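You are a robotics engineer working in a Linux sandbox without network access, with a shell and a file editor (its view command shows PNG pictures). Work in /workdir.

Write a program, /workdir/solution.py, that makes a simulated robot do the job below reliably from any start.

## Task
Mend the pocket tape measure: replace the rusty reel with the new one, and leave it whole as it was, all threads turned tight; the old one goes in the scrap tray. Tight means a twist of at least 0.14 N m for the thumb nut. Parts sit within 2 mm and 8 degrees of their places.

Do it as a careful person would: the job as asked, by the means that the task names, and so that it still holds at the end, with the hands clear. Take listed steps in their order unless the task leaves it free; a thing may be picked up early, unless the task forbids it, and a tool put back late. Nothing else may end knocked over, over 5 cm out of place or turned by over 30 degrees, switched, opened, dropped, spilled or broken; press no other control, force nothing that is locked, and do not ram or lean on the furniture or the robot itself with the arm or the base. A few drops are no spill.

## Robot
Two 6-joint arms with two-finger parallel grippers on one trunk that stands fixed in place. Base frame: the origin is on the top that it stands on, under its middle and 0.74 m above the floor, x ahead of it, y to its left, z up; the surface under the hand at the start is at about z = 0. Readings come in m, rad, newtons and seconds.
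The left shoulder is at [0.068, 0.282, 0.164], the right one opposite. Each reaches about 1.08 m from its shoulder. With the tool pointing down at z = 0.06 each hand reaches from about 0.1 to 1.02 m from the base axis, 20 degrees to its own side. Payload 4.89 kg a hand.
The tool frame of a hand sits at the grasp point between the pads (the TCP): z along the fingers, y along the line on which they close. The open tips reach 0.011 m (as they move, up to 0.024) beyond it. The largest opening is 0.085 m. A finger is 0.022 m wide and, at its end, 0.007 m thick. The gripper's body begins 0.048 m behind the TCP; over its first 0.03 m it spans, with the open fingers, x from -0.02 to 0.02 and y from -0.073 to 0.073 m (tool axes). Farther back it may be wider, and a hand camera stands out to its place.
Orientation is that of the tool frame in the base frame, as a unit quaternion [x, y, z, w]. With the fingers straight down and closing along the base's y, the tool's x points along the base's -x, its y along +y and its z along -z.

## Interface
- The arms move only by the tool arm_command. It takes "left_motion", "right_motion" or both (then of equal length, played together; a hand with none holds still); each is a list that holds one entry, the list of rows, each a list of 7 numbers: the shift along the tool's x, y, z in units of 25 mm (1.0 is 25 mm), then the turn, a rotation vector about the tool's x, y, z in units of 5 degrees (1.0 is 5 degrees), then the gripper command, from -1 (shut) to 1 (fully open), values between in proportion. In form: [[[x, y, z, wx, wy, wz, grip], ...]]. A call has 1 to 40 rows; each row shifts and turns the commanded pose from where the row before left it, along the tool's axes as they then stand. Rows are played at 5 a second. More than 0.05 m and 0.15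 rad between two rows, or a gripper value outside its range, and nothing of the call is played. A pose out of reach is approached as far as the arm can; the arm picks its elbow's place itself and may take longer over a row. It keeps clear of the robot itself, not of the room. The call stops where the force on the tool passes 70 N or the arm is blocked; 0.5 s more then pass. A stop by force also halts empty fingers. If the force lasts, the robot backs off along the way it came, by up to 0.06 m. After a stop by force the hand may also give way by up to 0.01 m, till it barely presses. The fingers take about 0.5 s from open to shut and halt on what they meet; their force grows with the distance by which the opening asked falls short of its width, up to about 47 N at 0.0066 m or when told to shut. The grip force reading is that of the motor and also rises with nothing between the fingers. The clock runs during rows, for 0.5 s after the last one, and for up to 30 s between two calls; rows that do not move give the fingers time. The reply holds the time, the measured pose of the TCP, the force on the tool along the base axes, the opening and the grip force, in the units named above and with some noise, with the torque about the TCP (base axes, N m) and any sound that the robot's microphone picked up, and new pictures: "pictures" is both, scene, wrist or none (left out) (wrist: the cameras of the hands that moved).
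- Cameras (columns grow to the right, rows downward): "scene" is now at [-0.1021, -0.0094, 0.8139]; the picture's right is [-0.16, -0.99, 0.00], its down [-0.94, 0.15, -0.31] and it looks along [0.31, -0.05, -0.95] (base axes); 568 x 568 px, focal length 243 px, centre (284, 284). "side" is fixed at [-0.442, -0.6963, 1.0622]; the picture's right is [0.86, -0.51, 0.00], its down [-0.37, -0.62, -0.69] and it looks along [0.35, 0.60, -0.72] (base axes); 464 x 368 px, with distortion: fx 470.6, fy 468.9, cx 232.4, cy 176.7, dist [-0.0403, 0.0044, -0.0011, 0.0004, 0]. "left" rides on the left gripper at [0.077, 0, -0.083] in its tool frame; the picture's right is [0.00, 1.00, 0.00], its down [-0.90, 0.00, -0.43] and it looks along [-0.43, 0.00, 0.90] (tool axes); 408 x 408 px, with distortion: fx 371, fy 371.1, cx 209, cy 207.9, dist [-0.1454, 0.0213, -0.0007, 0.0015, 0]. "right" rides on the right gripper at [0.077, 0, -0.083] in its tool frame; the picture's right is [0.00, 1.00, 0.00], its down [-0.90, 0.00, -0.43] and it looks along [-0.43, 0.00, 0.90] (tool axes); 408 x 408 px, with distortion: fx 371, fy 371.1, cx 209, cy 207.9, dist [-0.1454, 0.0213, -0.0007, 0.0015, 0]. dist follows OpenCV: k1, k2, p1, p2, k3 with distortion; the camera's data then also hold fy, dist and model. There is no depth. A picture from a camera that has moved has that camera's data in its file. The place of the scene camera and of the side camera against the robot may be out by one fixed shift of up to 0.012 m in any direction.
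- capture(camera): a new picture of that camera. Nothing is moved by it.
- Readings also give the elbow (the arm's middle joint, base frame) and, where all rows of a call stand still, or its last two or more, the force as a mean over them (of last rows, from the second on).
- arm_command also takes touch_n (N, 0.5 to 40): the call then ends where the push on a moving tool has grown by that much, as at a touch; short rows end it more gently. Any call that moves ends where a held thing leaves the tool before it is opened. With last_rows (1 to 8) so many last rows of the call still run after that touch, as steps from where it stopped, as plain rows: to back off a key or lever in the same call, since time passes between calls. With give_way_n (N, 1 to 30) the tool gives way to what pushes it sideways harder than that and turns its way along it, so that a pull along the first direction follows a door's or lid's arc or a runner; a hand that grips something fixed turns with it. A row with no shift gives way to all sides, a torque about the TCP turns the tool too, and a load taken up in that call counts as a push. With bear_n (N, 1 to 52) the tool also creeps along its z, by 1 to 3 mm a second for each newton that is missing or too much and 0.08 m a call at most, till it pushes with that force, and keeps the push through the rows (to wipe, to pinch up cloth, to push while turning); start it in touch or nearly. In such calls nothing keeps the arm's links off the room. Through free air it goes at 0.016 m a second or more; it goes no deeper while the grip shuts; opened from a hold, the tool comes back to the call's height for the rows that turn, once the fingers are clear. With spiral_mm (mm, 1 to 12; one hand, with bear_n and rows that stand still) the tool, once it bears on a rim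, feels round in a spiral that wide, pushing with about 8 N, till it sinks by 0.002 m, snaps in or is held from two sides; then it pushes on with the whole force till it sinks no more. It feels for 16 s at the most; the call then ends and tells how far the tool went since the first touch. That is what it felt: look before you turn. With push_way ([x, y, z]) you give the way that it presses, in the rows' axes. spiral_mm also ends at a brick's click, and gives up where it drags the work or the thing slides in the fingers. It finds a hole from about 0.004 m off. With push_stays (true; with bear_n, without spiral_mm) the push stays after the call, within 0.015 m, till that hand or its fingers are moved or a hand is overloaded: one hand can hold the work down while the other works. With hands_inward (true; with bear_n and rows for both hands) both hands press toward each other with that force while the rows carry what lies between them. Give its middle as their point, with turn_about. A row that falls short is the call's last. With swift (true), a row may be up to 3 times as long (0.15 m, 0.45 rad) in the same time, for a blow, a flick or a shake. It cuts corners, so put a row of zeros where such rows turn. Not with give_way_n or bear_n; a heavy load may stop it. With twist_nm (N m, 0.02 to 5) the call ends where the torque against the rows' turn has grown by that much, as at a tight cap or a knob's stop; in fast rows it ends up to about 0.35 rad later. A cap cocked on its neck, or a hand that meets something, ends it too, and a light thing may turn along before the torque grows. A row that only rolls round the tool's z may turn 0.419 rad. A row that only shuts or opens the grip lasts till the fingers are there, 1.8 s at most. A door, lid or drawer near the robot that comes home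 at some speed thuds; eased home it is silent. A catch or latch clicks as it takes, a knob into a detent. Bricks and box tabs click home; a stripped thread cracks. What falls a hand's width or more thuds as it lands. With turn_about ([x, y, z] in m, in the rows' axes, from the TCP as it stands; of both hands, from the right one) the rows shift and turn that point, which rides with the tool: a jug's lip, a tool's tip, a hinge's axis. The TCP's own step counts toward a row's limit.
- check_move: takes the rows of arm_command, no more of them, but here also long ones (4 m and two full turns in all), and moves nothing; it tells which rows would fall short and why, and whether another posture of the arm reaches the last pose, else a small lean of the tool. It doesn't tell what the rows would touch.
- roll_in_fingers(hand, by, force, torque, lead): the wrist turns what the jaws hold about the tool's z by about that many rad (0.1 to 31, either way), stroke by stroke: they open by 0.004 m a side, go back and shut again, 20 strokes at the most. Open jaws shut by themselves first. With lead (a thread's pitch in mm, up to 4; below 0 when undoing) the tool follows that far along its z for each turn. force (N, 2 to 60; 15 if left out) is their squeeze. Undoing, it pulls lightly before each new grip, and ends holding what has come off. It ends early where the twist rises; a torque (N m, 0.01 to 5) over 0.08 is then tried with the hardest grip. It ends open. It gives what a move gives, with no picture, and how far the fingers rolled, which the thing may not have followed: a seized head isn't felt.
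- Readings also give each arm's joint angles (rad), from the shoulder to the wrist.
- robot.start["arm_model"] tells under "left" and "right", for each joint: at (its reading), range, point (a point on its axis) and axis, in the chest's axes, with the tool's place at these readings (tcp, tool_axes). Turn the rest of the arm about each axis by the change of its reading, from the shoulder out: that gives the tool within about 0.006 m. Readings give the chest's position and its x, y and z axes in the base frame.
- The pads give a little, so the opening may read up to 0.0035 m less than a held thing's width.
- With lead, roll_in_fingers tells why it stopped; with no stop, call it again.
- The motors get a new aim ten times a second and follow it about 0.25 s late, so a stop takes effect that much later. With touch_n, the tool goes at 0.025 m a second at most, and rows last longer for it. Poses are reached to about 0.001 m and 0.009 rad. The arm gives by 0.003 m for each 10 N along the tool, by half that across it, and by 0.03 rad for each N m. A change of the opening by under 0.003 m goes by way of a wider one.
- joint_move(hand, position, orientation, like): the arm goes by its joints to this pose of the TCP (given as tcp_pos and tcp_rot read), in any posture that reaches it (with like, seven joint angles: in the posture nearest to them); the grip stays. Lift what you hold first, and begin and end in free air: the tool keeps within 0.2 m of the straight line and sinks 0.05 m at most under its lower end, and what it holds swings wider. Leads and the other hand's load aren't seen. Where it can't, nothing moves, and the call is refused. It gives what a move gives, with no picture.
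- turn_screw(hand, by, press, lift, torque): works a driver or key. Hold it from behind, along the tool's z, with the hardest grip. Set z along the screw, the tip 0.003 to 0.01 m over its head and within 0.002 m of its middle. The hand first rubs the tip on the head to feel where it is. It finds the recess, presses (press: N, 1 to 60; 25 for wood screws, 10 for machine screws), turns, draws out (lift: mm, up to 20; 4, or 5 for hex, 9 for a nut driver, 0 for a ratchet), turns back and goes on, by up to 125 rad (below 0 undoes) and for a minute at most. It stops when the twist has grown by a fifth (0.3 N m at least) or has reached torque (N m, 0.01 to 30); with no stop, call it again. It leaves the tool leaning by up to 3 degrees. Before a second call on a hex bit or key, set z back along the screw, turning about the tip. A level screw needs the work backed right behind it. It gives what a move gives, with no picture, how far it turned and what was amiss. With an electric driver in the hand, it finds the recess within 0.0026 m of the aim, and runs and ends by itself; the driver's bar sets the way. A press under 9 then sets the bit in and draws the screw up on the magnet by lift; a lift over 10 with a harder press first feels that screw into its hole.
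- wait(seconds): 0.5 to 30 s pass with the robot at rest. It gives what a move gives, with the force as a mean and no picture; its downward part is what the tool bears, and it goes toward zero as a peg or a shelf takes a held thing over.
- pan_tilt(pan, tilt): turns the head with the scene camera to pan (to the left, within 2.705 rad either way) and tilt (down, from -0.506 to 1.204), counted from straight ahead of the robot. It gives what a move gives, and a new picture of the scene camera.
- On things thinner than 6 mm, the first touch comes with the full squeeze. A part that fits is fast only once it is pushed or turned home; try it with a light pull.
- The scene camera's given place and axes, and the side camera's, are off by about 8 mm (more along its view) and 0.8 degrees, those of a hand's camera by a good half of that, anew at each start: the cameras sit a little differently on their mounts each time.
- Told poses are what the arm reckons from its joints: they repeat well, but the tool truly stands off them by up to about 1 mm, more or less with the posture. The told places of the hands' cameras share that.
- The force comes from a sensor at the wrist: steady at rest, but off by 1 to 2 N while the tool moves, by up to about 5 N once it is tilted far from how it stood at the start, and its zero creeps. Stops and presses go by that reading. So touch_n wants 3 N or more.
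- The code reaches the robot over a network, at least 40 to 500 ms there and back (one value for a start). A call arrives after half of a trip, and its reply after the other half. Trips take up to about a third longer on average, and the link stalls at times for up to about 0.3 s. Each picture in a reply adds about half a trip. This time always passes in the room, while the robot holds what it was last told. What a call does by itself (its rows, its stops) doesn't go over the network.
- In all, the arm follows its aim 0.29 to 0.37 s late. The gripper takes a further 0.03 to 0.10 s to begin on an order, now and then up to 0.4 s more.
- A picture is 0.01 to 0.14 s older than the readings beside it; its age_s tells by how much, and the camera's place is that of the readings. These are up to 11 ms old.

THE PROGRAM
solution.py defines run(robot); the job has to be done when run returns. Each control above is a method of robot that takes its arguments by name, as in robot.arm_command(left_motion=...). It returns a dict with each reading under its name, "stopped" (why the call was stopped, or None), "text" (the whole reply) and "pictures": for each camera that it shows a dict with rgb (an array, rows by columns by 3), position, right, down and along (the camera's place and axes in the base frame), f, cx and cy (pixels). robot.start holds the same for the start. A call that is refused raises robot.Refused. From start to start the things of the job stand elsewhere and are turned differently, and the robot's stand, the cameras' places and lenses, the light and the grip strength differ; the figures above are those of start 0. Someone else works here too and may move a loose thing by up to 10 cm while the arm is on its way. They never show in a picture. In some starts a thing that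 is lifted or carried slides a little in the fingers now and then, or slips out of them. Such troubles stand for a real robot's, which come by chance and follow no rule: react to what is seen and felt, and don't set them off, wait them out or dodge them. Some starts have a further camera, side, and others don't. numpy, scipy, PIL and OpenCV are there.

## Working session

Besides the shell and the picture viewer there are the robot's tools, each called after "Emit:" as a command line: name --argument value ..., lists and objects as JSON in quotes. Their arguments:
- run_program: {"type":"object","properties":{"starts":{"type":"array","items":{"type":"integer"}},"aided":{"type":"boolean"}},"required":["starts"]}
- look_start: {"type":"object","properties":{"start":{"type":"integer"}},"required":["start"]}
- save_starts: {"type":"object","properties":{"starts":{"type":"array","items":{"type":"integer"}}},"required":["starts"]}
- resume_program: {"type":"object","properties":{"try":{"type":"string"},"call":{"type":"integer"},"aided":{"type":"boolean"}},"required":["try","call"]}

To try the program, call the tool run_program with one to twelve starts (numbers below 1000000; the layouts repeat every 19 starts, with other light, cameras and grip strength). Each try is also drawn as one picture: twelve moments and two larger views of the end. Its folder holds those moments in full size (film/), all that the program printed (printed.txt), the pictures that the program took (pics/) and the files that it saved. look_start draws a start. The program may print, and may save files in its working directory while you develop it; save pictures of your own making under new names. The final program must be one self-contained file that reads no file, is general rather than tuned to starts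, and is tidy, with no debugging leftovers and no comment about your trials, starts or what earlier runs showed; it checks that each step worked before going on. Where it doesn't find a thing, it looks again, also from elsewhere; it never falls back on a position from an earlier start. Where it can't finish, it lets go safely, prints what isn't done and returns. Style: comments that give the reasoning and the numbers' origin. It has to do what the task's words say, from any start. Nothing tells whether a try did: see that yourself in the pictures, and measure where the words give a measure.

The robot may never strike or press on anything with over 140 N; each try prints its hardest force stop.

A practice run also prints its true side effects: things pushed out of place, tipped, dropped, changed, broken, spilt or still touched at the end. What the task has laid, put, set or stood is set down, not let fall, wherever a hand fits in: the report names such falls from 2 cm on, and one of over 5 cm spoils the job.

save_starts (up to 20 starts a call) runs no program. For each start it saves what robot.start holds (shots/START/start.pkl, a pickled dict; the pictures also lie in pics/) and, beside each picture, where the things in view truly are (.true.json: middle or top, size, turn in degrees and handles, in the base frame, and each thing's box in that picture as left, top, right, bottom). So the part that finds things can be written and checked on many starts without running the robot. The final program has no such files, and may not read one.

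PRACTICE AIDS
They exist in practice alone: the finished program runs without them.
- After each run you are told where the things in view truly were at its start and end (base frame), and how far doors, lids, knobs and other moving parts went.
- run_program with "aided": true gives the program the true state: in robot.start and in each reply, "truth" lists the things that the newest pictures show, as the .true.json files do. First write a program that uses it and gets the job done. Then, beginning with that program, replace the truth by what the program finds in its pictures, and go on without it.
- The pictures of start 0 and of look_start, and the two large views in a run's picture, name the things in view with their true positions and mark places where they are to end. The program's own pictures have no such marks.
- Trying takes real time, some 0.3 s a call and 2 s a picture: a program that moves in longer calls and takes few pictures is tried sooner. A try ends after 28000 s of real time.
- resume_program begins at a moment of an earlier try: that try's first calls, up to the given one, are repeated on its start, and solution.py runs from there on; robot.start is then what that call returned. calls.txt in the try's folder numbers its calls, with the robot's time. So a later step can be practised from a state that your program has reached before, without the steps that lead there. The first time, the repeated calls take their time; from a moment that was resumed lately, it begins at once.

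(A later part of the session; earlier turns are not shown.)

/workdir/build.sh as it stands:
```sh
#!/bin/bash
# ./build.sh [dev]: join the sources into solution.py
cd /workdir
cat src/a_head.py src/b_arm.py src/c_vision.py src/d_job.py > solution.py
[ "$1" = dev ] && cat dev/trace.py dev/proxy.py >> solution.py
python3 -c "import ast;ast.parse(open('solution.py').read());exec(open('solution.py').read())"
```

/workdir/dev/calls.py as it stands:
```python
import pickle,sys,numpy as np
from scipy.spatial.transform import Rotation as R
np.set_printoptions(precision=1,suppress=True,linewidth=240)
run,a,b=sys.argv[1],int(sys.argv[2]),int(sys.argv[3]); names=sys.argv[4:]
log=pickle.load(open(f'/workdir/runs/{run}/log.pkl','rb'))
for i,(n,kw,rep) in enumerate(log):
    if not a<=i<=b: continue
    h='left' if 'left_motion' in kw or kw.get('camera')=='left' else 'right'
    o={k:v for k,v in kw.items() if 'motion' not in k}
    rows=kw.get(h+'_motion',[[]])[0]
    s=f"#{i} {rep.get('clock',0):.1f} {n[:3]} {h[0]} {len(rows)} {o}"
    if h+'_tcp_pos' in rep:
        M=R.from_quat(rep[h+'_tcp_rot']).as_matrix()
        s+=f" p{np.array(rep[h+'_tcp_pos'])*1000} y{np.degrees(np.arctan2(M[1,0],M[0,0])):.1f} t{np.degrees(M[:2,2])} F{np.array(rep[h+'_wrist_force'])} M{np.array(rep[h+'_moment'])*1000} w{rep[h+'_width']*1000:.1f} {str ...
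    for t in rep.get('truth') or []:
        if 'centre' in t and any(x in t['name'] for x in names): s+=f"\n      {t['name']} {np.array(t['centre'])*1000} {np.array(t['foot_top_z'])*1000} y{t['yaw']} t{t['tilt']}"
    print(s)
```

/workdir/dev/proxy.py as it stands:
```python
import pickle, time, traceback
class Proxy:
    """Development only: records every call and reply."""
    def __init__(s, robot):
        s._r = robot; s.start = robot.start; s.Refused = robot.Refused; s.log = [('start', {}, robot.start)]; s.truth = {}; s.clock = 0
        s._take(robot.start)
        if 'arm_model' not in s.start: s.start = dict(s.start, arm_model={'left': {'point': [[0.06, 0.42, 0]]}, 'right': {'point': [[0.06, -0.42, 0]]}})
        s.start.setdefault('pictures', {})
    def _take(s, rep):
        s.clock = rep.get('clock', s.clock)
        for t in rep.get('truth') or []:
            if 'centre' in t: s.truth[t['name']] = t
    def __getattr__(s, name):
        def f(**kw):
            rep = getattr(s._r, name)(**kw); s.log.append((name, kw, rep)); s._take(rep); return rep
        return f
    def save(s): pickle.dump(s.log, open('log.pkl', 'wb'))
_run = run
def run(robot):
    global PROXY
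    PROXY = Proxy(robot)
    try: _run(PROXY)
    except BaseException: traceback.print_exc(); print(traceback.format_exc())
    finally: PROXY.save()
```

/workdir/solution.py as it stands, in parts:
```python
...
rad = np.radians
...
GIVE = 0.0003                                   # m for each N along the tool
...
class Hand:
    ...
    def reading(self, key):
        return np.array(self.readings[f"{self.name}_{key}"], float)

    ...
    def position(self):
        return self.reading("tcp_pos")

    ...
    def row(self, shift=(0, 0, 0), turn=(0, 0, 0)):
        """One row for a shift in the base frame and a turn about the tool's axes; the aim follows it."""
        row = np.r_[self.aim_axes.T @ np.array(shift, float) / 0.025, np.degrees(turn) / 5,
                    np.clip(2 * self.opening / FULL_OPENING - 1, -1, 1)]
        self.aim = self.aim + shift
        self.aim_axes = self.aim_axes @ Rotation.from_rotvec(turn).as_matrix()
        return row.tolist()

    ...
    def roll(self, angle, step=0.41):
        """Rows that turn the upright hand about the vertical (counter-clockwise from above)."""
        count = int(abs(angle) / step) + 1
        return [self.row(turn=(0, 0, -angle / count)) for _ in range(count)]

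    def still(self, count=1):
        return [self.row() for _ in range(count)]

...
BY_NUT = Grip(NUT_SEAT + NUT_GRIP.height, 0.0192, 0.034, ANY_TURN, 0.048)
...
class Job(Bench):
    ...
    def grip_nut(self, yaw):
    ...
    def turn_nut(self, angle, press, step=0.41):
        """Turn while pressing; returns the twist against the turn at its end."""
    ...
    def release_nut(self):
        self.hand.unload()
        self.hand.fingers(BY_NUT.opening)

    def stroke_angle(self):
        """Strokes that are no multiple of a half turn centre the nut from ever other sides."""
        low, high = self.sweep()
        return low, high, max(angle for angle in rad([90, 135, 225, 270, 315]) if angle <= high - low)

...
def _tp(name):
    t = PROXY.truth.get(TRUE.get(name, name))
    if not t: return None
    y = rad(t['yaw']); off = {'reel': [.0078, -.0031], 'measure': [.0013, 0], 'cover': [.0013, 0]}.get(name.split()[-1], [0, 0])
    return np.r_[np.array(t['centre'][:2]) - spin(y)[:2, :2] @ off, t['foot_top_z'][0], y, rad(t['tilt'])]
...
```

```bash
cd /workdir && cat > /tmp/exp.py <<'E'

def _run(robot):
    job = Job(robot)
    hand = job.hand = min(job.hands, key=lambda h: h.position[2])
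    hand.opening = BY_NUT.opening
    job.case.place = np.r_[hand.position[:2], 0, 0, 0, 0]
    low, high, angle = job.stroke_angle()
    def rel():
        T = PROXY.truth
        return (T['thumb nut']['yaw'] - T['tape measure case']['yaw'] + 180) % 360 - 180
    def hard(P, count, step=0.12):
        job.grip_nut(high)
        zero = hand.reading('moment')[2]
        hand.run(hand.still(8), bear_n=50)
        out = []
        for _ in range(count):
            st = hand.run([hand.row((0, 0, -GIVE * (P - hand.push)))] + hand.roll(-rad(45), step))
            out.append('%.2f@%.0fN:%d%s' % (hand.reading('moment')[2] - zero, hand.push, rel(), st or ''))
        job.release_nut()
        print('hard', P, 'zero %.2f' % zero, ' '.join(out), 'after', rel(), 'z %.1f' % (hand.position[2] * 1000))
    hard(60, 6)
    for _ in range(3):
        job.grip_nut(high); job.turn_nut(-angle, 10); job.release_nut(); print('run', rel())
    job.case.place[:2] = _tp('tape measure')[:2]
    hard(60, 6)
    job.case.place[:2] = _tp('tape measure')[:2]
    hard(60, 6)
E
./build.sh dev; cat /tmp/exp.py >> solution.py; python3 dev/calls.py 014_start0 280 283 | cut -c1-150; python3 dev/calls.py 014_start11 242 245 | cut -c1-150; python3 dev/calls.py 014_start9 224 227 | cut -c1-150
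```

```text
#280 636.5 arm r 17 {'bear_n': 10} p[-85.5 234.7  51.1] y120.7 t[0.2 0. ] F[-0.5 -2.5  9.5] M[-60. -60.  10.] w18.5 None
#281 637.7 arm r 1 {} p[-85.5 234.8  51.2] y120.7 t[0.1 0.1] F[ 0.  -0.4  3.5] M[-40.   0. -10.] w18.5 None
#282 639.1 arm r 1 {} p[-85.3 234.9  49.7] y120.7 t[0.1 0.1] F[-0.5  0.  -0.1] M[  10. -110.    0.] w34.3 None
#283 643.3 arm r 16 {} p[-85.6 234.5  52.6] y75.5 t[ 0.  -0.3] F[-0.9 -0.5  0.8] M[  80. -160.  -30.] w34.3 None
#242 453.0 arm r 18 {'bear_n': 10} p[200.9  82.8  52.3] y89.2 t[0.2 0.1] F[ 1.1 -1.   9.7] M[-80. 100.  20.] w18.5 None
#243 453.9 arm r 1 {} p[200.9  82.8  52.4] y89.1 t[0.2 0.1] F[ 0.3 -0.8  3.2] M[10. 80. 10.] w18.5 None
#244 455.0 arm r 1 {} p[200.6  81.4  51.3] y89.1 t[0.2 0.1] F[0.4 0.  0. ] M[-10.  80. -10.] w34.3 None
#245 458.9 arm r 16 {} p[200.7  81.8  53.1] y43.9 t[-0.3  0. ] F[ 0.7 -0.1 -0.2] M[ 10. 120. -20.] w34.3 None
#224 433.7 arm r 18 {'bear_n': 10} p[184.3  -3.5  51.9] y84.9 t[-0.2  0. ] F[-1.6 -1.8  8.6] M[-130.   70.   40.] w18.3 None
#225 434.8 arm r 1 {} p[184.3  -3.4  51.9] y84.9 t[-0.1 -0.1] F[-0.1 -0.5  3.3] M[-20.  40.  20.] w18.3 None
#226 436.1 arm r 1 {} p[184.3  -3.5  50.9] y84.9 t[-0.1 -0.1] F[-0.3  0.8  0. ] M[-90. -50.  20.] w34.5 None
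#227 440.2 arm r 16 {} p[184.2  -3.4  53.3] y39.9 t[-0.   0.1] F[ 0.6 -0.1 -0.3] M[30. 70.  0.] w34.5 None
```

Emit:
resume_program --try "014_start4" --call 221 --aided true

```text
start 4: the program ran to its end; ended at 597 s after 48 calls; force stops 0; side effects: none; picture: runs/015_start4/film.png
truly, at the start (base frame, m): tape measure case middle [0.199, 0.024, 0.017], turned -74.0 degrees; new reel middle [0.234, 0.156, 0.009], turned -34.0 degrees; tape measure cover middle [0.199, 0.024, 0.018], turned -74.0 degrees; thumb nut middle [0.198, 0.026, 0.031], turned -74.0 degrees; scrap tray top [0.068, -0.188, 0.004], turned -103.0 degrees; pocket tape measure leaflet middle [0.411, 0.066, 0.133], turned -87.0 degrees
truly, at the end (base frame, m): tape measure case middle [0.204, 0.027, 0.017], turned -70.0 degrees; new reel middle [0.204, 0.02, 0.012], turned -68.0 degrees; tape measure cover middle [0.204, 0.028, 0.018], turned -71.0 degrees; thumb nut middle [0.204, 0.029, 0.031], turned -179.0 degrees; rusty reel middle [0.069, -0.185, 0.013], turned -53.0 degrees; scrap tray top [0.068, -0.188, 0.004], turned -103.0 degrees; pocket tape measure leaflet middle [0.411, 0.066, 0.133], turned -87.0 degrees; refill tray middle [0.096, 0.255, 0.006], turned -109.0 degrees; scrap tray middle [0.068, -0.188, 0.013], turned -103.0 degrees
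hard 60 zero -0.02 0.20@55N:133 0.20@58N:102 0.36@60N:78 0.36@61N:59 0.34@60N:41 0.37@58N:27 after 28.0 z 49.4
run -132.0
run -54.0
run -60.0
hard 60 zero -0.03 0.32@56N:-82 0.36@58N:-91 0.41@60N:-96 0.44@60N:-98 0.45@57N:-98 0.48@60N:-99 after -99.0 z 49.6
hard 60 zero -0.04 0.40@57N:-103 0.42@58N:-105 0.26@60N:-106 0.44@60N:-107 0.41@60N:-108 0.41@60N:-109 after -109.0 z 49.4
```

Emit:
resume_program --try "014_start11" --call 244 --aided true

```text
start 11: the program ran to its end; ended at 566 s after 48 calls; force stops 0; side effects: none; picture: runs/016_start11/film.png
truly, at the start (base frame, m): tape measure case middle [0.244, 0.129, 0.017], turned -137.0 degrees; new reel middle [0.179, 0.346, 0.009], turned 49.0 degrees; tape measure cover middle [0.244, 0.129, 0.018], turned -137.0 degrees; thumb nut middle [0.245, 0.129, 0.031], turned -137.0 degrees; rusty reel middle [0.238, 0.126, 0.012], turned -137.0 degrees; scrap tray top [0.08, -0.194, 0.004], turned -101.0 degrees; pocket tape measure leaflet middle [0.428, -0.089, 0.133], turned -83.0 degrees
truly, at the end (base frame, m): tape measure case middle [0.205, 0.086, 0.017], turned -92.0 degrees; new reel middle [0.202, 0.08, 0.012], turned -91.0 degrees; tape measure cover middle [0.205, 0.086, 0.018], turned -94.0 degrees; thumb nut middle [0.205, 0.087, 0.031], turned 157.0 degrees; rusty reel middle [0.083, -0.191, 0.013], turned -68.0 degrees; scrap tray top [0.08, -0.194, 0.004], turned -101.0 degrees; refill tray middle [0.072, 0.192, 0.006], turned -100.0 degrees; pocket tape measure leaflet middle [0.428, -0.089, 0.133], turned -83.0 degrees; scrap tray middle [0.08, -0.194, 0.013], turned -101.0 degrees
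hard 60 zero -0.02 0.23@54N:145 0.30@58N:113 0.28@57N:88 0.41@60N:71 0.37@59N:58 0.35@60N:48 after 48.0 z 49.5
run -53.0
run -4.0
run -64.0
hard 60 zero 0.00 0.29@53N:-86 0.38@60N:-98 0.31@57N:-99 0.44@59N:-100 0.47@62N:-101 0.42@59N:-102 after -102.0 z 49.5
hard 60 zero -0.02 0.34@55N:-105 0.37@57N:-106 0.42@59N:-107 0.42@59N:-109 0.50@62N:-109 0.44@60N:-111 after -111.0 z 49.5
```

```bash
cd /workdir && for r in 006_start4 006_start9 007_start9 008_start9 009_start9 011_start11 012_start9; do echo "== $r"; cut -c1-220 runs/$r/printed.txt | tail -32; done | head -210; python3 - <<'E'
import pickle,collections
for run in ('015_start4','016_start11','014_start0','014_start9'):
    log=pickle.load(open(f'/workdir/runs/{run}/log.pkl','rb'))
    print(run,collections.Counter(k for n,kw,rep in log for k in rep if 'sound' in k or 'hear' in k), [ (i,[l for l in rep.get('text','').split('\n') if 'sound' in l.lower() or 'heard' in l.lower()]) for i,(n,kw,rep) in enumerate(log) if 'sound' in rep.get('text','').lower() or 'heard' in rep.get('text','').lower()][:10])
E
```

```text
== 006_start4
[28] tighten r [198.5  27.5  53.7] y-86.0 F[1.4, 1.5, 12.2] Mz0.05 w20.0 case:-60/17  nut:-42/31 
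[29] tighten r [198.5  27.5  53.7] y-88.9 F[1.5, -1.0, 12.9] Mz0.04 w20.0 case:-60/17  nut:-45/31 
[31] tighten r [198.6  27.5  53.7] y-91.8 F[-1.1, -0.5, 13.4] Mz0.06 w20.0 case:-60/17  nut:-47/31 
[32] tighten r [198.6  27.6  53.7] y-94.8 F[1.3, -0.9, 12.7] Mz0.06 w20.0 case:-61/17  nut:-50/31 
[33] tighten r [198.5  27.5  53.6] y-97.9 F[1.7, -0.8, 12.9] Mz0.06 w20.0 case:-61/17  nut:-53/31 
[34] tighten r [198.6  27.6  53.6] y-100.9 F[-1.1, -0.2, 13.0] Mz0.09 w20.0 case:-62/17  nut:-56/31 
[36] tighten r [198.3  27.6  53.6] y-104.0 F[-0.2, -0.8, 12.8] Mz0.07 w20.0 case:-64/17  nut:-59/31 
[37] tighten r [198.5  27.6  53.6] y-106.8 F[-1.1, -1.2, 13.1] Mz0.08 w20.0 case:-66/17  nut:-62/31 
[38] tighten r [198.4  27.7  53.5] y-109.9 F[0.2, -0.6, 13.1] Mz0.09 w20.0 case:-69/17  nut:-65/31 
[39] tighten r [198.7  27.6  53.5] y-113.0 F[0.7, -0.8, 13.1] Mz0.1 w20.0 case:-71/17  nut:-68/31 
[40] tighten r [198.3  27.5  53.5] y-115.5 F[0.7, -1.4, 12.7] Mz0.09 w20.0 case:-74/17  nut:-71/31 
[42] tighten r [198.7  27.7  53.5] y-118.7 F[-0.6, -0.2, 12.9] Mz0.1 w20.0 case:-76/17  nut:-74/31 
[43] tighten r [198.3  27.2  53.5] y-121.7 F[0.7, 0.7, 12.8] Mz0.08 w20.0 case:-79/17  nut:-77/31 
[44] tighten r [198.7  27.2  53.5] y-124.6 F[-0.9, -0.5, 13.0] Mz0.08 w20.0 case:-82/17  nut:-80/31 
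[45] tighten r [198.5  27.4  53.4] y-127.8 F[1.6, -0.7, 12.9] Mz0.12 w20.0 case:-85/17  nut:-82/31 
[47] tighten r [198.8  27.6  53.4] y-130.8 F[-0.1, 0.0, 12.5] Mz0.09 w20.0 case:-87/17  nut:-85/31 
[48] tighten r [198.5  27.6  53.4] y-133.8 F[1.5, 1.5, 11.9] Mz0.09 w20.0 case:-90/17  nut:-88/31 
[49] tighten r [198.8  27.8  53.4] y-136.7 F[-0.8, -0.2, 15.1] Mz0.1 w20.0 case:-93/17  nut:-91/31 
[50] tighten r [198.7  27.4  53.4] y-139.8 F[1.1, -1.2, 12.6] Mz0.08 w20.0 case:-95/17  nut:-94/31 
[52] tighten r [198.2  27.6  53.3] y-142.8 F[0.5, -0.2, 12.8] Mz0.08 w20.0 case:-98/17  nut:-97/31 
[53] tighten r [198.6  27.7  53.3] y-145.8 F[-0.7, -0.3, 13.0] Mz0.09 w20.0 case:-101/17  nut:-100/31 
[54] tighten r [198.3  27.2  53.2] y-148.9 F[-1.0, 0.0, 12.9] Mz0.07 w20.0 case:-103/17  nut:-102/31 
[55] tighten r [198.9  27.4  53.2] y-151.8 F[-0.2, -0.3, 12.6] Mz0.08 w20.0 case:-106/17  nut:-105/31 
[57] tighten r [198.4  27.6  53.2] y-154.8 F[0.3, -0.5, 12.6] Mz0.1 w20.0 case:-109/17  nut:-108/31 
[58] undo r [198.7  27.6  53.2] y-152.6 F[-1.3, -0.2, 12.8] Mz-0.09 w20.0 case:-107/17  nut:-106/31 
[59] undo r [198.6  27.9  53.2] y-149.4 F[1.0, -0.3, 12.5] Mz-0.09 w20.0 case:-104/17  nut:-103/31 
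[60] undo r [198.6  26.9  53.4] y-146.2 F[-1.3, 0.5, 12.6] Mz-0.08 w20.0 case:-101/17  nut:-100/31 
[62] undo r [198.5  27.   53.3] y-143.2 F[1.4, -0.8, 12.6] Mz-0.1 w20.0 case:-98/17  nut:-97/31 
[63] undo r [198.7  27.3  53.3] y-140.2 F[1.5, -1.1, 15.2] Mz-0.14 w20.0 case:-96/17  nut:-94/31 
[64] undo r [198.8  27.7  53.3] y-137.3 F[-0.8, 0.3, 12.8] Mz-0.06 w20.0 case:-93/17  nut:-91/31 
[66] undo r [198.7  27.6  53.3] y-134.4 F[1.4, -0.3, 12.7] Mz-0.09 w20.0 case:-91/17  nut:-88/31 
[67] undo r [198.7  27.2  53.2] y-131.3 F[-0.3, 0.9, 12.1] Mz-0.08 w20.0 case:-88/17  nut:-85/31 
== 006_start9
[16] undo r [187.7  -4.4  49.2] y-73.2 F[-1.1, -4.4, 48.4] Mz-0.15 w20.0 case:-132/16  nut:-118/31 
[17] undo r [188.   -4.1  49.2] y-67.6 F[-3.4, -3.3, 51.2] Mz-0.14 w20.0 case:-131/16  nut:-112/31 
[18] undo r [188.   -3.9  49.2] y-61.3 F[0.1, -1.9, 47.2] Mz-0.17 w20.0 case:-130/16  nut:-106/31 
[20] undo r [188.   -4.1  49.2] y-55.2 F[-0.6, -2.4, 50.5] Mz-0.18 w20.0 case:-129/16  nut:-100/31 
[21] undo r [188.2  -4.1  49.2] y-49.5 F[-2.9, -0.9, 49.8] Mz-0.16 w20.0 case:-129/16  nut:-94/31 
[22] undo r [188.2  -3.9  49.2] y-43.2 F[-0.1, -2.1, 50.3] Mz-0.16 w20.0 case:-128/16  nut:-88/31 
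[23] tighten r [188.2  -3.8  49.2] y-47.6 F[0.6, -2.4, 50.2] Mz0.16 w20.0 case:-128/16  nut:-92/31 
[24] tighten r [188.2  -3.7  49.1] y-52.5 F[0.4, -2.0, 50.2] Mz0.2 w20.0 case:-129/16  nut:-97/31 
[25] tighten r [188.3  -3.6  49.1] y-57.6 F[0.0, -2.4, 49.7] Mz0.18 w20.0 case:-130/16  nut:-102/31 
[26] tighten r [188.2  -3.2  49. ] y-62.5 F[0.0, -2.6, 50.1] Mz0.19 w20.0 case:-130/16  nut:-107/31 
[27] tighten r [188.2  -3.2  49. ] y-67.4 F[0.1, -2.5, 50.6] Mz0.21 w20.0 case:-131/16  nut:-112/31 
[28] tighten r [188.2  -3.3  49. ] y-72.2 F[1.4, 0.4, 49.1] Mz0.23 w20.0 case:-132/16  nut:-117/31 
[30] tighten r [188.2  -3.3  49. ] y-77.2 F[0.0, -2.3, 49.9] Mz0.28 w20.0 case:-133/16  nut:-122/31 
[31] tighten r [188.3  -3.2  49. ] y-82.3 F[0.1, -2.2, 50.0] Mz0.26 w20.0 case:-135/16  nut:-127/31 
[32] tighten r [188.2  -3.4  49. ] y-87.1 F[0.6, 0.0, 49.8] Mz0.27 w20.0 case:-136/16  nut:-132/31 
[33] tighten r [188.3  -3.4  49. ] y-92.1 F[-0.4, -2.1, 49.3] Mz0.27 w20.0 case:-138/16  nut:-137/31 
[34] tighten r [188.3  -3.3  49. ] y-97.3 F[0.2, -2.4, 50.2] Mz0.26 w20.0 case:-139/16  nut:-142/31 
[35] tighten r [188.4  -3.3  48.9] y-102.2 F[-0.3, -1.9, 49.4] Mz0.27 w20.0 case:-141/16  nut:-147/31 
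[36] tighten r [188.6  -3.4  48.9] y-107.2 F[0.0, -1.6, 49.8] Mz0.31 w20.0 case:-143/16  nut:-152/31 
[37] tighten r [188.6  -3.4  48.9] y-112.0 F[0.7, -2.1, 49.7] Mz0.31 w20.0 case:-146/16  nut:-157/31 
[38] tighten r [188.6  -3.4  48.9] y-117.1 F[1.3, 0.1, 49.5] Mz0.34 w20.0 case:-149/16  nut:-162/31 
[40] tighten r [188.9  -3.6  48.9] y-122.4 F[1.1, 0.2, 49.0] Mz0.37 w20.0 case:-151/16  nut:-167/31 
[41] tighten r [188.9  -3.5  48.9] y-127.2 F[0.4, -3.1, 49.7] Mz0.31 w20.0 case:-154/16  nut:-172/31 
[42] tighten r [188.8  -3.7  48.9] y-132.0 F[1.2, -0.2, 49.3] Mz0.29 w20.0 case:-157/16  nut:-177/31 
[43] tighten r [188.9  -3.4  48.9] y-137.2 F[-1.9, -2.5, 52.8] Mz0.3 w20.0 case:-160/16  nut:178/31 
[44] tighten r [188.8  -3.3  48.9] y-141.9 F[0.4, -0.3, 49.3] Mz0.31 w20.0 case:-164/16  nut:173/31 
[45] tighten r [189.   -3.5  48.8] y-147.1 F[0.6, 0.3, 48.7] Mz0.34 w20.0 case:-169/16  nut:168/31 
[46] tighten r [189.1  -3.5  48.8] y-152.2 F[0.1, 0.0, 49.5] Mz0.33 w20.0 case:-174/16  nut:163/31 
[47] tighten r [189.1  -3.4  48.8] y-157.2 F[0.2, 0.0, 49.0] Mz0.4 w20.0 case:-179/16  nut:158/31 
[48] tighten r [189.4  -3.5  48.8] y-162.2 F[1.0, -0.3, 49.1] Mz0.29 w20.0 case:176/16  nut:153/31 
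[50] tighten r [189.   -3.5  48.8] y-167.0 F[-0.4, 0.6, 48.4] Mz0.3 w20.0 case:171/16  nut:149/31 
[51] tighten r [189.1  -3.3  48.8] y-172.3 F[0.5, 0.7, 51.7] Mz0.33 w20.0 case:166/16  nut:143/31 
== 007_start9
[99] fingers r [186.6  -6.7  53.7] y20.5 F[-0.1, 0.1, -0.2] Mz0.01 w29.6 case:-91/17  nut:134/37 
[100] go r [186.2  -7.7  54.8] y20.5 F[0.2, 0.1, -0.1] Mz0.01 w29.6 case:-91/17  nut:134/37 
[103] back r [186.4  -7.6  54.6] y110.1 F[0.9, -0.1, 0.6] Mz-0.02 w29.6 case:-91/17  nut:134/37 
[104] fingers r [186.4  -7.6  54.8] y110.2 F[0.6, -0.4, -0.2] Mz-0.02 w18.3 case:-91/17  nut:134/37 
[108] undo r [186.   -7.4  55.1] y20.0 F[-0.5, -1.6, 6.1] Mz-0.01 w18.3 case:-90/17  nut:44/37 
head pan, tilt: [-0.415, 1.201]
[110] fingers r [186.   -7.4  55.1] y20.1 F[0.0, -0.3, 0.0] Mz-0.02 w29.6 case:-90/17  nut:44/37 
[111] go r [187.1  -6.8  55.2] y20.1 F[-0.3, 0.3, 0.1] Mz0.0 w29.6 case:-90/17  nut:44/37 
[114] back r [186.9  -6.9  55.1] y110.4 F[0.5, 0.5, 0.0] Mz-0.01 w29.6 case:-90/17  nut:44/37 
[116] fingers r [187.   -6.8  55.2] y110.4 F[0.2, 0.5, 0.5] Mz-0.01 w18.3 case:-90/17  nut:44/37 
[119] undo r [187.2  -6.8  55.2] y20.4 F[0.7, 0.7, 4.8] Mz-0.01 w18.3 case:-90/17  nut:-46/37 
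head pan, tilt: [-0.415, 1.201]
[121] fingers r [187.2  -6.8  55.2] y20.6 F[-0.1, -0.4, 0.2] Mz-0.01 w29.6 case:-90/17  nut:-46/37 
[122] go r [186.1  -7.3  55.1] y20.6 F[0.3, -0.3, 0.3] Mz-0.01 w29.6 case:-90/17  nut:-46/37 
[125] back r [186.2  -7.4  54.9] y110.2 F[-0.3, -0.5, 0.1] Mz-0.03 w29.6 case:-90/17  nut:-46/37 
[127] fingers r [186.2  -7.3  55. ] y110.4 F[-0.2, -0.3, 0.0] Mz-0.02 w18.3 case:-90/17  nut:-47/37 
[130] undo r [185.8  -6.6  54.9] y20.1 F[-0.8, -1.8, 5.6] Mz-0.03 w18.3 case:-90/17  nut:-137/37 
head pan, tilt: [-0.415, 1.201]
[132] fingers r [185.8  -6.6  54.9] y20.0 F[0.3, -0.8, -0.3] Mz-0.01 w29.6 case:-90/17  nut:-137/37 
[133] go r [186.5  -7.1  55.7] y20.0 F[-0.3, -0.3, 0.2] Mz-0.01 w29.6 case:-90/17  nut:-137/37 
[137] back r [186.4  -7.6  55.7] y110.2 F[0.9, 0.3, -0.2] Mz-0.02 w29.6 case:-90/17  nut:-137/37 
[138] fingers r [186.4  -7.5  55.6] y110.2 F[0.3, -0.3, -0.1] Mz0.01 w18.3 case:-90/17  nut:-138/37 
[142] undo r [186.9  -7.   55.5] y20.1 F[0.5, -0.9, 4.7] Mz-0.02 w18.3 case:-87/17  nut:132/37 
head pan, tilt: [-0.415, 1.201]
[143] fingers r [186.9  -7.   55.6] y20.1 F[0.6, 0.4, -0.5] Mz-0.03 w29.6 case:-87/17  nut:132/37 
[144] go r [186.8  -7.9  56.5] y20.1 F[0.2, 0.0, -0.7] Mz0.0 w29.6 case:-87/17  nut:132/37 
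[148] back r [186.3  -7.8  56.3] y110.2 F[0.6, 0.4, 0.1] Mz0.0 w29.6 case:-87/17  nut:132/37 
[149] fingers r [186.3  -7.8  56.5] y110.2 F[-0.1, 0.0, 1.1] Mz-0.02 w18.3 case:-87/17  nut:133/37 
[153] undo r [186.2  -7.4  56.4] y20.5 F[-1.8, -1.0, 6.5] Mz-0.03 w18.3 case:-87/17  nut:43/37 
head pan, tilt: [-0.415, 1.201]
[155] go r [186.3  -7.3  66.6] y20.6 F[1.0, -0.3, -0.6] Mz-0.03 w18.3 case:-87/17  nut:43/47 
[157] go r [185.8  -8.   86.1] y20.6 F[0.3, -0.2, -0.7] Mz0.0 w18.3 case:-87/17  nut:43/67 
== 008_start9
[166] go r [270.  -70.3  79.8] y-42.3 F[0.5, 0.0, -0.6] Mz-0.01 w29.6 case:-87/17 over:-87/18  nut:-20/6 
[169] go r [185.5  -7.3  70.5] y-41.9 F[0.4, 0.0, 0.0] Mz-0.01 w85.3 case:-87/17 over:-87/18  nut:-20/6 
[172] go r [185.5  -7.8  70.1] y-132.2 F[0.2, 0.1, -0.6] Mz0.01 w85.3 case:-87/17 over:-87/18 reel:-85/12  nut:-20/6 
[175] go r [185.6  -7.4  35. ] y-132.1 F[0.8, 0.0, -0.1] Mz0.0 w74.5 case:-87/17 over:-87/18 reel:-85/12  nut:-20/6 
[177] fingers r [185.6  -7.3  35.4] y-132.1 F[0.6, -0.2, 0.3] Mz0.0 w57.7 case:-87/17 over:-87/18 reel:-85/12  nut:-20/6 
[180] go r [185.5  -7.6  45. ] y-132.1 F[0.4, -0.4, -1.0] Mz-0.01 w57.7 case:-87/17 over:-87/28 reel:-85/12  nut:-20/6 
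[182] go r [185.5  -7.9  79.9] y-132.1 F[0.5, 0.2, -0.9] Mz-0.03 w57.7 case:-87/17 over:-87/63 reel:-85/12  nut:-20/6 
[184] go r [110.3 -60.1  79.5] y-132.1 F[0.6, 0.0, -0.6] Mz-0.02 w57.7 case:-87/17 over:-87/63 reel:-85/12  nut:-20/6 
[186] go r [109.8 -60.1  30.3] y-132.1 F[0.2, 0.1, -0.6] Mz0.01 w57.7 case:-87/17 over:-87/13 reel:-85/12  nut:-20/6 
[187] go r [109.9 -59.9  24.4] y-132.1 F[0.6, -0.1, 0.6] Mz0.0 w57.7 case:-87/17 over:-87/7 reel:-85/12  nut:-20/6 stopped in row 6 (right hand): the force on the tool changed by as much as was asked; the commanded pose 
[189] fingers r [109.8 -59.9  24.4] y-132.1 F[0.2, 0.1, -0.2] Mz0.0 w74.8 case:-87/17 over:-87/7 reel:-85/12  nut:-20/6 
[190] go r [110.  -59.7  80.3] y-132.1 F[0.4, 0.2, -0.4] Mz-0.01 w74.8 case:-87/17 over:-87/7 reel:-85/12  nut:-20/6 
[194] go r [185.7  -7.8  69. ] y-41.9 F[0.3, 0.0, -0.4] Mz-0.03 w85.3 case:-87/17 over:-87/7 reel:-85/12  nut:-20/6 
[198] go r [185.5  -7.9  70.3] y-131.7 F[0.2, -0.3, -0.8] Mz-0.02 w85.3 case:-87/17 over:-87/7 reel:-85/12  nut:-20/6 
[202] go r [185.6  -8.   70. ] y137.7 F[0.5, 0.4, 0.1] Mz0.02 w85.3 case:-87/17 over:-87/7 reel:-85/12  nut:-20/6 
[206] go r [185.3  -8.   69.8] y-132.1 F[-0.3, 0.3, -0.4] Mz-0.01 w85.3 case:-87/17 over:-87/7 reel:-85/12  nut:-20/6 
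[208] go r [185.8  -7.7  37.3] y-132.1 F[0.9, -0.5, 0.3] Mz0.02 w64.4 case:-87/17 over:-87/7 reel:-85/12  nut:-20/6 
[210] fingers r [185.8  -7.7  37.5] y-132.1 F[0.2, -0.3, 0.1] Mz0.0 w44.4 case:-87/17 over:-87/7 reel:-85/12  nut:-20/6 
[213] go r [186.   -7.2  50.3] y-132.1 F[0.1, 0.0, -0.5] Mz0.0 w44.4 case:-87/17 over:-87/7 reel:-85/25  nut:-20/6 
[215] go r [184.9  -7.   90.4] y-132.1 F[0.2, 0.1, -1.2] Mz-0.01 w44.4 case:-87/17 over:-87/7 reel:-85/65  nut:-20/6 
[218] go r [ 177.5 -175.7   90. ] y-132.1 F[0.4, 0.7, -0.4] Mz0.0 w44.4 case:-87/17 over:-87/7 reel:-85/64  nut:-20/6 
[219] go r [ 177.2 -176.9   44.9] y-132.1 F[0.6, -0.2, 0.4] Mz0.0 w44.4 case:-87/17 over:-87/7 reel:-85/19  nut:-20/6 
[221] go r [ 177.8 -175.7   38.8] y-132.1 F[0.8, 0.1, 0.3] Mz0.0 w44.4 case:-87/17 over:-87/7 reel:-85/13  nut:-20/6 stopped in row 6 (right hand): the force on the tool changed by as much as was asked; the commanded pos
[222] fingers r [ 177.8 -175.7   38.8] y-132.1 F[0.2, -0.1, 0.1] Mz0.0 w64.4 case:-87/17 over:-87/7 reel:-86/13  nut:-20/6 
[224] go r [ 176.4 -176.7   90.3] y-132.1 F[0.6, 0.4, -0.2] Mz-0.03 w64.4 case:-87/17 over:-87/7 reel:-86/13  nut:-20/6 
[228] go r [184.7  -7.3  68.9] y138.2 F[0.4, -0.3, 0.8] Mz0.0 w85.3 case:-87/17 over:-89/7 reel:-86/13  nut:-20/6 
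[232] go r [185.6  -7.7  70.6] y-132.0 F[0.9, 0.1, -0.2] Mz0.0 w85.3 case:-87/17 over:-89/7 reel:-86/13  nut:-20/6 
[236] go r [185.6  -7.7  69.5] y-41.9 F[0.4, 0.0, -0.2] Mz-0.01 w85.3 case:-87/17 over:-89/7 reel:-86/13  nut:-20/6 
[240] go r [185.7  -7.4  69.5] y48.1 F[0.4, 0.4, 0.0] Mz-0.02 w85.3 case:-87/17 over:-89/7 reel:-86/13  nut:-20/6 
[243] go r [240.1 112.1  70.7] y-41.9 F[0.3, -0.2, -0.5] Mz0.01 w85.3 case:-87/17 over:-89/7 reel:-86/13  nut:-20/6 
[247] go r [240.2 112.2  69.8] y-131.8 F[0.0, -0.2, -0.2] Mz0.0 w85.3 case:-87/17 over:-89/7 reel:-86/13  nut:-20/6 
[251] go r [240.1 112.2  69.5] y138.2 F[0.5, 0.5, -0.2] Mz-0.01 w85.3 case:-87/17 over:-89/7 reel:-86/13  nut:-20/6 
== 009_start9
[10] go r [ 219.7 -100.4  359.6] y-149.9 F[0.3, -0.4, -0.6] Mz-0.02 w85.3  
[13] go r [219.3 -99.7 150.5] y-150.0 F[-0.1, -0.8, 0.4] Mz0.01 w85.3  
[56] go r [220.3 -98.9  70.2] y-150.0 F[0.2, 0.2, -0.1] Mz-0.01 w85.3  
wait [220.  -99.8  69.9] [-4.  1.] -150.0
wait [219.9 -99.8  69.9] [-4.  1.] -150.0
wait [220.  -99.8  69.9] [-4.  1.] -150.0
(0.3, 0, 0) [220.  -99.8  69.9] [-4.  1.] -150.0
(0.3, 0, 0) [220.9 -99.1  70.1] [-4.  1.] -150.0
(0.3, 0, 0) [220.9 -99.1  70.1] [-4.  1.] -150.0
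(0.3, 0, 0) [220.9 -99.1  70.1] [-4.  1.] -150.0
(-0.3, 0, 0) [220.9 -99.1  70.1] [-4.  1.] -150.0
(-0.3, 0, 0) [220.9 -99.1  70.1] [-4.  1.] -150.0
(-0.3, 0, 0) [220.9 -99.1  70.1] [-4.  1.] -150.0
(-0.3, 0, 0) [220.9 -99.1  70.1] [-4.  1.] -150.0
(0, 0.3, 0) [219.9 -99.   70.2] [-4.  1.] -150.0
(0, 0.3, 0) [219.9 -99.   70.2] [-4.  1.] -150.0
(0, 0.3, 0) [219.9 -99.   70.2] [-4.  1.] -150.0
(0, 0.3, 0) [220.3 -98.   70.1] [-4.  1.] -150.0
(0, -0.3, 0) [220.  -98.7  70.1] [-4.  1.] -150.0
(0, -0.3, 0) [220.  -98.5  70.1] [-4.  1.] -150.0
(0, -0.3, 0) [220.1 -98.5  70.1] [-4.  1.] -150.0
(0, -0.3, 0) [220.5 -99.8  70. ] [-4.  1.] -150.0
(0, 0, -1) [220.2 -99.5  69.1] [-4.  1.] -150.0
(0, 0, -1) [220.5 -99.6  67.9] [-4.  1.] -150.0
(0, 0, -1) [220.6 -99.5  67. ] [-4.  1.] -150.0
(0, 0, 3) [220.4 -99.4  70. ] [-2.  1.] -150.0
(0, 0, -20) [220.3 -99.7  50.1] [-4.  1.] -150.0
(0, 0, 20) [220.3 -99.5  70.2] [-4.  1.] -150.0
(30, 0, 0) [250.5 -99.4  70.1] [-4.  1.] -150.0
(-30, 0, 0) [220.4 -99.3  69.9] [-4.  1.] -150.0
(0, 30, 0) [220.6 -69.2  70.2] [-4.  1.] -150.0
(0, -30, 0) [220.1 -99.   70.1] [-4.  1.] -150.0
== 011_start11
open 85 [(238, '200o'), (253, '190o'), (268, '170o'), (283, '80b'), (298, '110o'), (313, '110o'), (328, '110o'), (343, '110o'), (358, 'ok'), (373, '170o'), (388, '190o'), (403, '200o'), (418, '200o')]
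open 55 [(238, '180o'), (253, '180o'), (268, '130o'), (283, '50b'), (298, '110o'), (313, '110o'), (328, '110o'), (343, '110o'), (358, 'ok'), (373, '130o'), (388, '180o'), (403, '180o'), (418, '180o')]
+0.02 [(238, '30b'), (253, '30b'), (268, 'ok'), (283, 'ok'), (298, 'ok'), (313, 'ok'), (328, 'ok'), (343, 'ok'), (358, 'ok'), (373, 'ok'), (388, 'ok'), (403, 'ok'), (418, '30b')]
+0.04 [(238, 'ok'), (253, 'ok'), (268, 'ok'), (283, 'ok'), (298, 'ok'), (313, 'ok'), (328, 'ok'), (343, 'ok'), (358, 'ok'), (373, 'ok'), (388, 'ok'), (403, 'ok'), (418, 'ok')]
[-2.325 -0.087  0.     1.255  1.166  1.569 -0.003]
pan165 [(238, '300o'), (253, '300o'), (268, '300o'), (283, '300o'), (298, '110o'), (313, '110o'), (328, '300o'), (343, '300o'), (358, '300o'), (373, '300o'), (388, '300o'), (403, '300o'), (418, '300o')]
== 012_start9
2 None z53.9 F[ 0.1 -1.1  8.2] Mz0.040 B[ 1.5 -3.2  0.3] w20.0 aim280 yaw280.2 case147.0 rel-1.0
3 None z53.9 F[-0.6 -0.5  6.7] Mz0.060 B[ 1.2 -3.1  0.4] w20.0 aim277 yaw277.3 case144.0 rel-1.0
4 None z53.8 F[0.4 1.4 7.1] Mz0.050 B[ 1.5 -3.2  0.3] w20.0 aim274 yaw274.3 case141.0 rel-1.0
5 None z53.9 F[-1.4 -0.6  5.9] Mz0.070 B[ 2.5 -2.9  0.3] w20.0 aim271 yaw271.5 case139.0 rel-2.0
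6 None z53.9 F[-1.2 -0.7  6.2] Mz0.080 B[ 2.9 -2.7  0.1] w20.0 aim268 yaw268.2 case139.0 rel-5.0
7 None z53.8 F[-1.6 -0.5  6.3] Mz0.060 B[ 3.2 -2.3 -0.2] w20.0 aim265 yaw265.2 case139.0 rel-8.0
8 None z53.8 F[-1.3 -0.8  6.3] Mz0.110 B[ 3.5 -2.4 -0.1] w20.0 aim262 yaw262.1 case139.0 rel-11.0
9 None z53.8 F[-1.2 -1.1  6.5] Mz0.080 B[ 3.5 -2.2 -0.3] w20.0 aim259 yaw259.4 case138.0 rel-13.0
10 None z53.8 F[-2.2 -0.7  6.2] Mz0.090 B[ 4.1 -2.2 -0.6] w20.0 aim256 yaw256.4 case138.0 rel-16.0
11 None z53.9 F[-1.9 -1.   6. ] Mz0.120 B[ 4.2 -2.3 -0.4] w20.0 aim253 yaw253.3 case137.0 rel-18.0
12 None z53.9 F[-3.8  0.   6.1] Mz0.150 B[ 4.4 -2.2  0. ] w20.0 aim250 yaw250.3 case137.0 rel-21.0
13 None z53.9 F[-2.2 -0.4  6.3] Mz0.170 B[ 4.5 -1.8 -0.5] w20.0 aim247 yaw247.3 case136.0 rel-23.0
14 None z53.8 F[-3.8 -0.6  5.8] Mz0.180 B[ 4.9 -1.9 -0.6] w20.0 aim244 yaw244.3 case136.0 rel-23.0
15 None z53.6 F[-3.3  0.4  5.8] Mz0.120 B[ 4.7 -2.5 -0.2] w19.7 aim241 yaw241.4 case136.0 rel-23.0
16 None z53.5 F[-1.8 -0.8  5.6] Mz0.060 B[ 3.7 -2.6  0.1] w19.7 aim238 yaw238.3 case136.0 rel-23.0
17 None z53.4 F[-0.6 -0.8  5.4] Mz0.000 B[ 3.  -2.5  0.1] w19.1 aim235 yaw235.0 case136.0 rel-22.0
18 None z53.2 F[-1.1 -0.3  5.3] Mz-0.040 B[ 2.3 -2.3  0.1] w19.1 aim232 yaw232.1 case137.0 rel-23.0
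19 None z53.1 F[-0.8 -1.   6.1] Mz0.060 B[ 1.8 -2.7 -0.3] w18.8 aim229 yaw229.2 case137.0 rel-22.0
20 None z53.1 F[-1.2 -0.5  5.9] Mz0.110 B[ 3.6 -2.4 -0.6] w18.3 aim226 yaw226.4 case136.0 rel-23.0
21 None z53.0 F[-4.   0.3  6.6] Mz0.200 B[ 4.9 -2.3 -0.3] w18.3 aim223 yaw223.4 case134.0 rel-23.0
22 None z53.0 F[-5.4 -0.1  6. ] Mz0.250 B[ 6.6 -2.7 -0.8] w18.3 aim220 yaw220.5 case132.0 rel-23.0
23 None z53.0 F[-5.1  0.7  5.8] Mz0.310 B[ 7.5 -2.2 -0.4] w18.8 aim217 yaw217.6 case130.0 rel-23.0
24 None z52.9 F[-7.  -1.6  7.8] Mz0.180 B[ 7.2 -1.7 -0.6] w18.8 aim214 yaw214.3 case130.0 rel-25.0
25 None z52.9 F[-4.6 -2.5  6.7] Mz0.160 B[ 6.5 -1.3  0.1] w18.8 aim211 yaw211.5 case130.0 rel-28.0
ht_joint angles: [0.96, 0.113, 0.0, 2.295, 2.405, 1.567, 0.41]
right_elbow: [0.0819, -0.3769, 0.5861]
right joints allow a turn about the tool's z of: [2.618, -3.491]
chest position: [0.0001, 0.0, 0.1639]
chest axes: [[1.0, 0.0, 0.0], [0.0, 1.0, 0.0], [0.0, 0.0, 1.0]]
head pan, tilt: [-0.415, 1.201]
still z52.9 F[-4.3 -2.6  7. ] Mz0.100 B[ 5.3 -1.1  0.3] w18.8 aim211 yaw211.3 case131.0 rel-29.0
open z52.9 F[ 0.7 -0.2 -0.2] Mz-0.010 B[ 1.5 -3.   0.2] w29.6 aim211 yaw211.7 case132.0 rel-29.0
015_start4 Counter() []
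016_start11 Counter() []
014_start0 Counter() []
014_start9 Counter() []
```

```bash
cd /workdir && for a in "9 153 180" "4 160 175" "0 201 221"; do set -- $a; echo "== $1"; grep "#$2\]" runs/014_start$1/printed.txt; python3 dev/calls.py 014_start$1 $2 $3 | grep "touch_n\|bear" | sed 's/stopped in row.*//' | cut -c1-150; grep "#$3\] let go" runs/014_start$1/printed.txt; done
```

```text
== 9
[296 #153] held True (-0.6 -0.2 -24.3 y49.7) 0.78 fit  err(0.2 -0.4 -0.1 y-0.5)
#156 305.2 arm r 26 {'touch_n': 3.0} p[184.2  -5.1  37.8] y-145.2 t[0.  0.3] F[0.1 0.3 0.9] M[-40.  20.   0.] w57.1 
#157 307.1 arm r 5 {'bear_n': 6} p[184.3  -5.   37.6] y-145.2 t[0.2 0.1] F[-0.3 -0.1  5.6] M[-220.   30.    0.] w57.1 None
#160 311.2 arm r 8 {'touch_n': 3.0} p[184.4  -5.1  37.7] y-144.3 t[0.2 0.2] F[-0.4  0.6 -0.1] M[-80. -70. -10.] w57.1 
#161 313.1 arm r 5 {'bear_n': 6} p[184.7  -4.9  37.6] y-144.4 t[ 0.3 -0. ] F[-0.9 -0.5  5.5] M[-140. -150.  -40.] w57.1 None
#164 316.9 arm r 8 {'touch_n': 3.0} p[184.3  -5.8  37.7] y-146.0 t[-0.1  0.1] F[ 0.3 -0.3 -0.1] M[ 50.  20. -10.] w57.1 
#165 318.8 arm r 5 {'bear_n': 6} p[184.7  -5.5  37.4] y-146.2 t[0.1 0.1] F[-0.9 -1.1  5.8] M[  30. -130.  -30.] w57.1 None
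#168 322.7 arm r 8 {'touch_n': 3.0} p[185.1  -4.5  37.9] y-145.4 t[0.  0.3] F[0.5 0.3 0.3] M[-50.  60. -10.] w57.1 
#169 324.7 arm r 5 {'bear_n': 6} p[185.3  -4.4  37.6] y-145.4 t[0. 0.] F[-0.4 -0.4  5.5] M[-180.  110.   10.] w57.1 None
#172 328.6 arm r 8 {'touch_n': 3.0} p[183.9  -5.   37.7] y-144.5 t[0. 0.] F[ 0.  -0.3  0. ] M[ 50. -20.  10.] w57.1 
#173 330.5 arm r 5 {'bear_n': 6} p[184.   -5.1  37.4] y-144.5 t[0.4 0.1] F[0.  1.2 5.3] M[  40. -130.   40.] w57.1 None
#176 334.3 arm r 8 {'touch_n': 3.0} p[185.3  -5.5  37.6] y-146.0 t[-0.1  0.4] F[ 0.3  0.3 -0.1] M[-40.  10.  10.] w57.1 
#177 336.3 arm r 5 {'bear_n': 6} p[185.4  -5.2  37.3] y-145.9 t[-0.3  0.5] F[-0.4 -1.4  5.9] M[160. 110.  60.] w57.1 None
#180 340.7 arm r 8 {'touch_n': 3.0} p[184.3  -4.9  35.3] y-145.3 t[-0.   0.1] F[0.6 0.7 0.4] M[-60.  60.   0.] w57.1 
[340 #180] let go cover (184.7 -4.4 11.0 y-95.6) F [0.6 0.7 0.4] case 0.88  err(-0.5 -0.1 0.0 y-0.6)
== 4
[345 #160] held True (0.2 -0.2 -24.3 y50.1) 1.00 fit  err(-0.5 0.2 0.7 y0.5) tilt1
#163 354.5 arm l 26 {'touch_n': 3.0} p[200.5  26.6  38.3] y-73.2 t[ 0.2 -0.1] F[ 0.1 -0.3  1.3] M[ 40. -20. -20.] w57.2 
#164 356.5 arm l 5 {'bear_n': 6} p[200.6  26.6  38.1] y-73.2 t[ 0.1 -0.1] F[-0.4  0.4  4.4] M[ 80.   0. -20.] w57.2 None
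#167 360.9 arm l 9 {'touch_n': 3.0} p[199.7  26.4  38.5] y-72.2 t[ 0.2 -0.1] F[-0.3 -0.4  0.7] M[ 40. -40. -20.] w57.2 
#168 362.9 arm l 5 {'bear_n': 6} p[199.9  26.3  38.3] y-72.2 t[ 0.3 -0.1] F[-1.   0.5  5.9] M[  60. -150.  -10.] w57.2 None
#171 367.2 arm l 9 {'touch_n': 3.0} p[200.3  26.3  38.5] y-74.2 t[-0.2 -0. ] F[0.1 0.  0.9] M[-10. -10. -20.] w57.2 
#172 369.2 arm l 5 {'bear_n': 6} p[200.4  26.1  38.3] y-74.2 t[ 0.2 -0.1] F[-1.1  0.9  5.9] M[ -30. -160.    0.] w57.2 None
#175 374.1 arm l 9 {'touch_n': 3.0} p[200.4  27.3  36. ] y-73.2 t[ 0.2 -0.1] F[-0.2 -0.2  1.3] M[ 40. -40. -10.] w57.2 
[374 #175] let go cover (200.3 27.0 11.7 y-23.1) F [-0.2 -0.2  1.3] case 0.94  err(-0.7 -0.1 0.0 y-0.2)
== 0
[476 #201] held True (-0.8 0.9 -24.8 y-127.7) 0.54 fit  err(0.4 -1.6 0.9 y2.3) tilt2
#204 483.8 arm r 26 {'touch_n': 3.0} p[-86.6 234.1  45.4] y143.0 t[ 0.1 -0. ] F[-0.2  0.5  1.5] M[-70. -50.  10.] w57.1 
#205 485.9 arm r 5 {'bear_n': 6} p[-86.6 234.3  45.3] y143.0 t[ 0.1 -0. ] F[-0.1  0.2  5.6] M[-150.  -60.    0.] w57.1 None
#208 490.1 arm r 14 {'touch_n': 3.0} p[-86.7 234.5  45.6] y144.0 t[ 0.1 -0. ] F[-0.4  0.3  1.3] M[-30. -90.  10.] w57.1 
#209 492.1 arm r 5 {'bear_n': 6} p[-86.7 234.4  45.5] y144.0 t[0.  0.1] F[-0.2  1.8  4.9] M[ -90. -100.   10.] w57.1 None
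#212 497.7 arm r 15 {'touch_n': 3.0} p[-86.8 233.5  38.4] y142.0 t[ 0.1 -0. ] F[-1.   0.3  1.8] M[ -30. -210.  -10.] w57.1 
#213 499.7 arm r 5 {'bear_n': 6} p[-86.7 233.7  37.9] y141.9 t[ 0.3 -0.1] F[-1.1 -1.   5.5] M[-100. -270.  -30.] w57.1 None
#216 503.9 arm r 8 {'touch_n': 3.0} p[-86.4 234.3  38.2] y143.0 t[-0.2 -0.2] F[-0.9  0.   1. ] M[  30. -180.    0.] w57.1 
#217 506.0 arm r 5 {'bear_n': 6} p[-86.4 234.4  37.3] y142.9 t[ 0.1 -0.1] F[-1.1 -1.4  4.8] M[ -80. -320.  -40.] w57.1 None
#220 510.2 arm r 8 {'touch_n': 3.0} p[-87.5 233.7  37.7] y143.9 t[ 0.  -0.3] F[-0.8  0.2  1.1] M[ -20. -130.   10.] w57.1 
#221 512.3 arm r 5 {'bear_n': 6} p[-87.1 233.9  36.6] y143.9 t[ 0.3 -0.2] F[-1.  -0.7  5.7] M[-150. -260.  -40.] w57.1 None
[512 #221] let go cover (-87.0 232.7 11.8 y16.2) F [-1.  -0.7  5.7] case 0.87  err(-0.5 -0.9 0.0 y-0.7)
```

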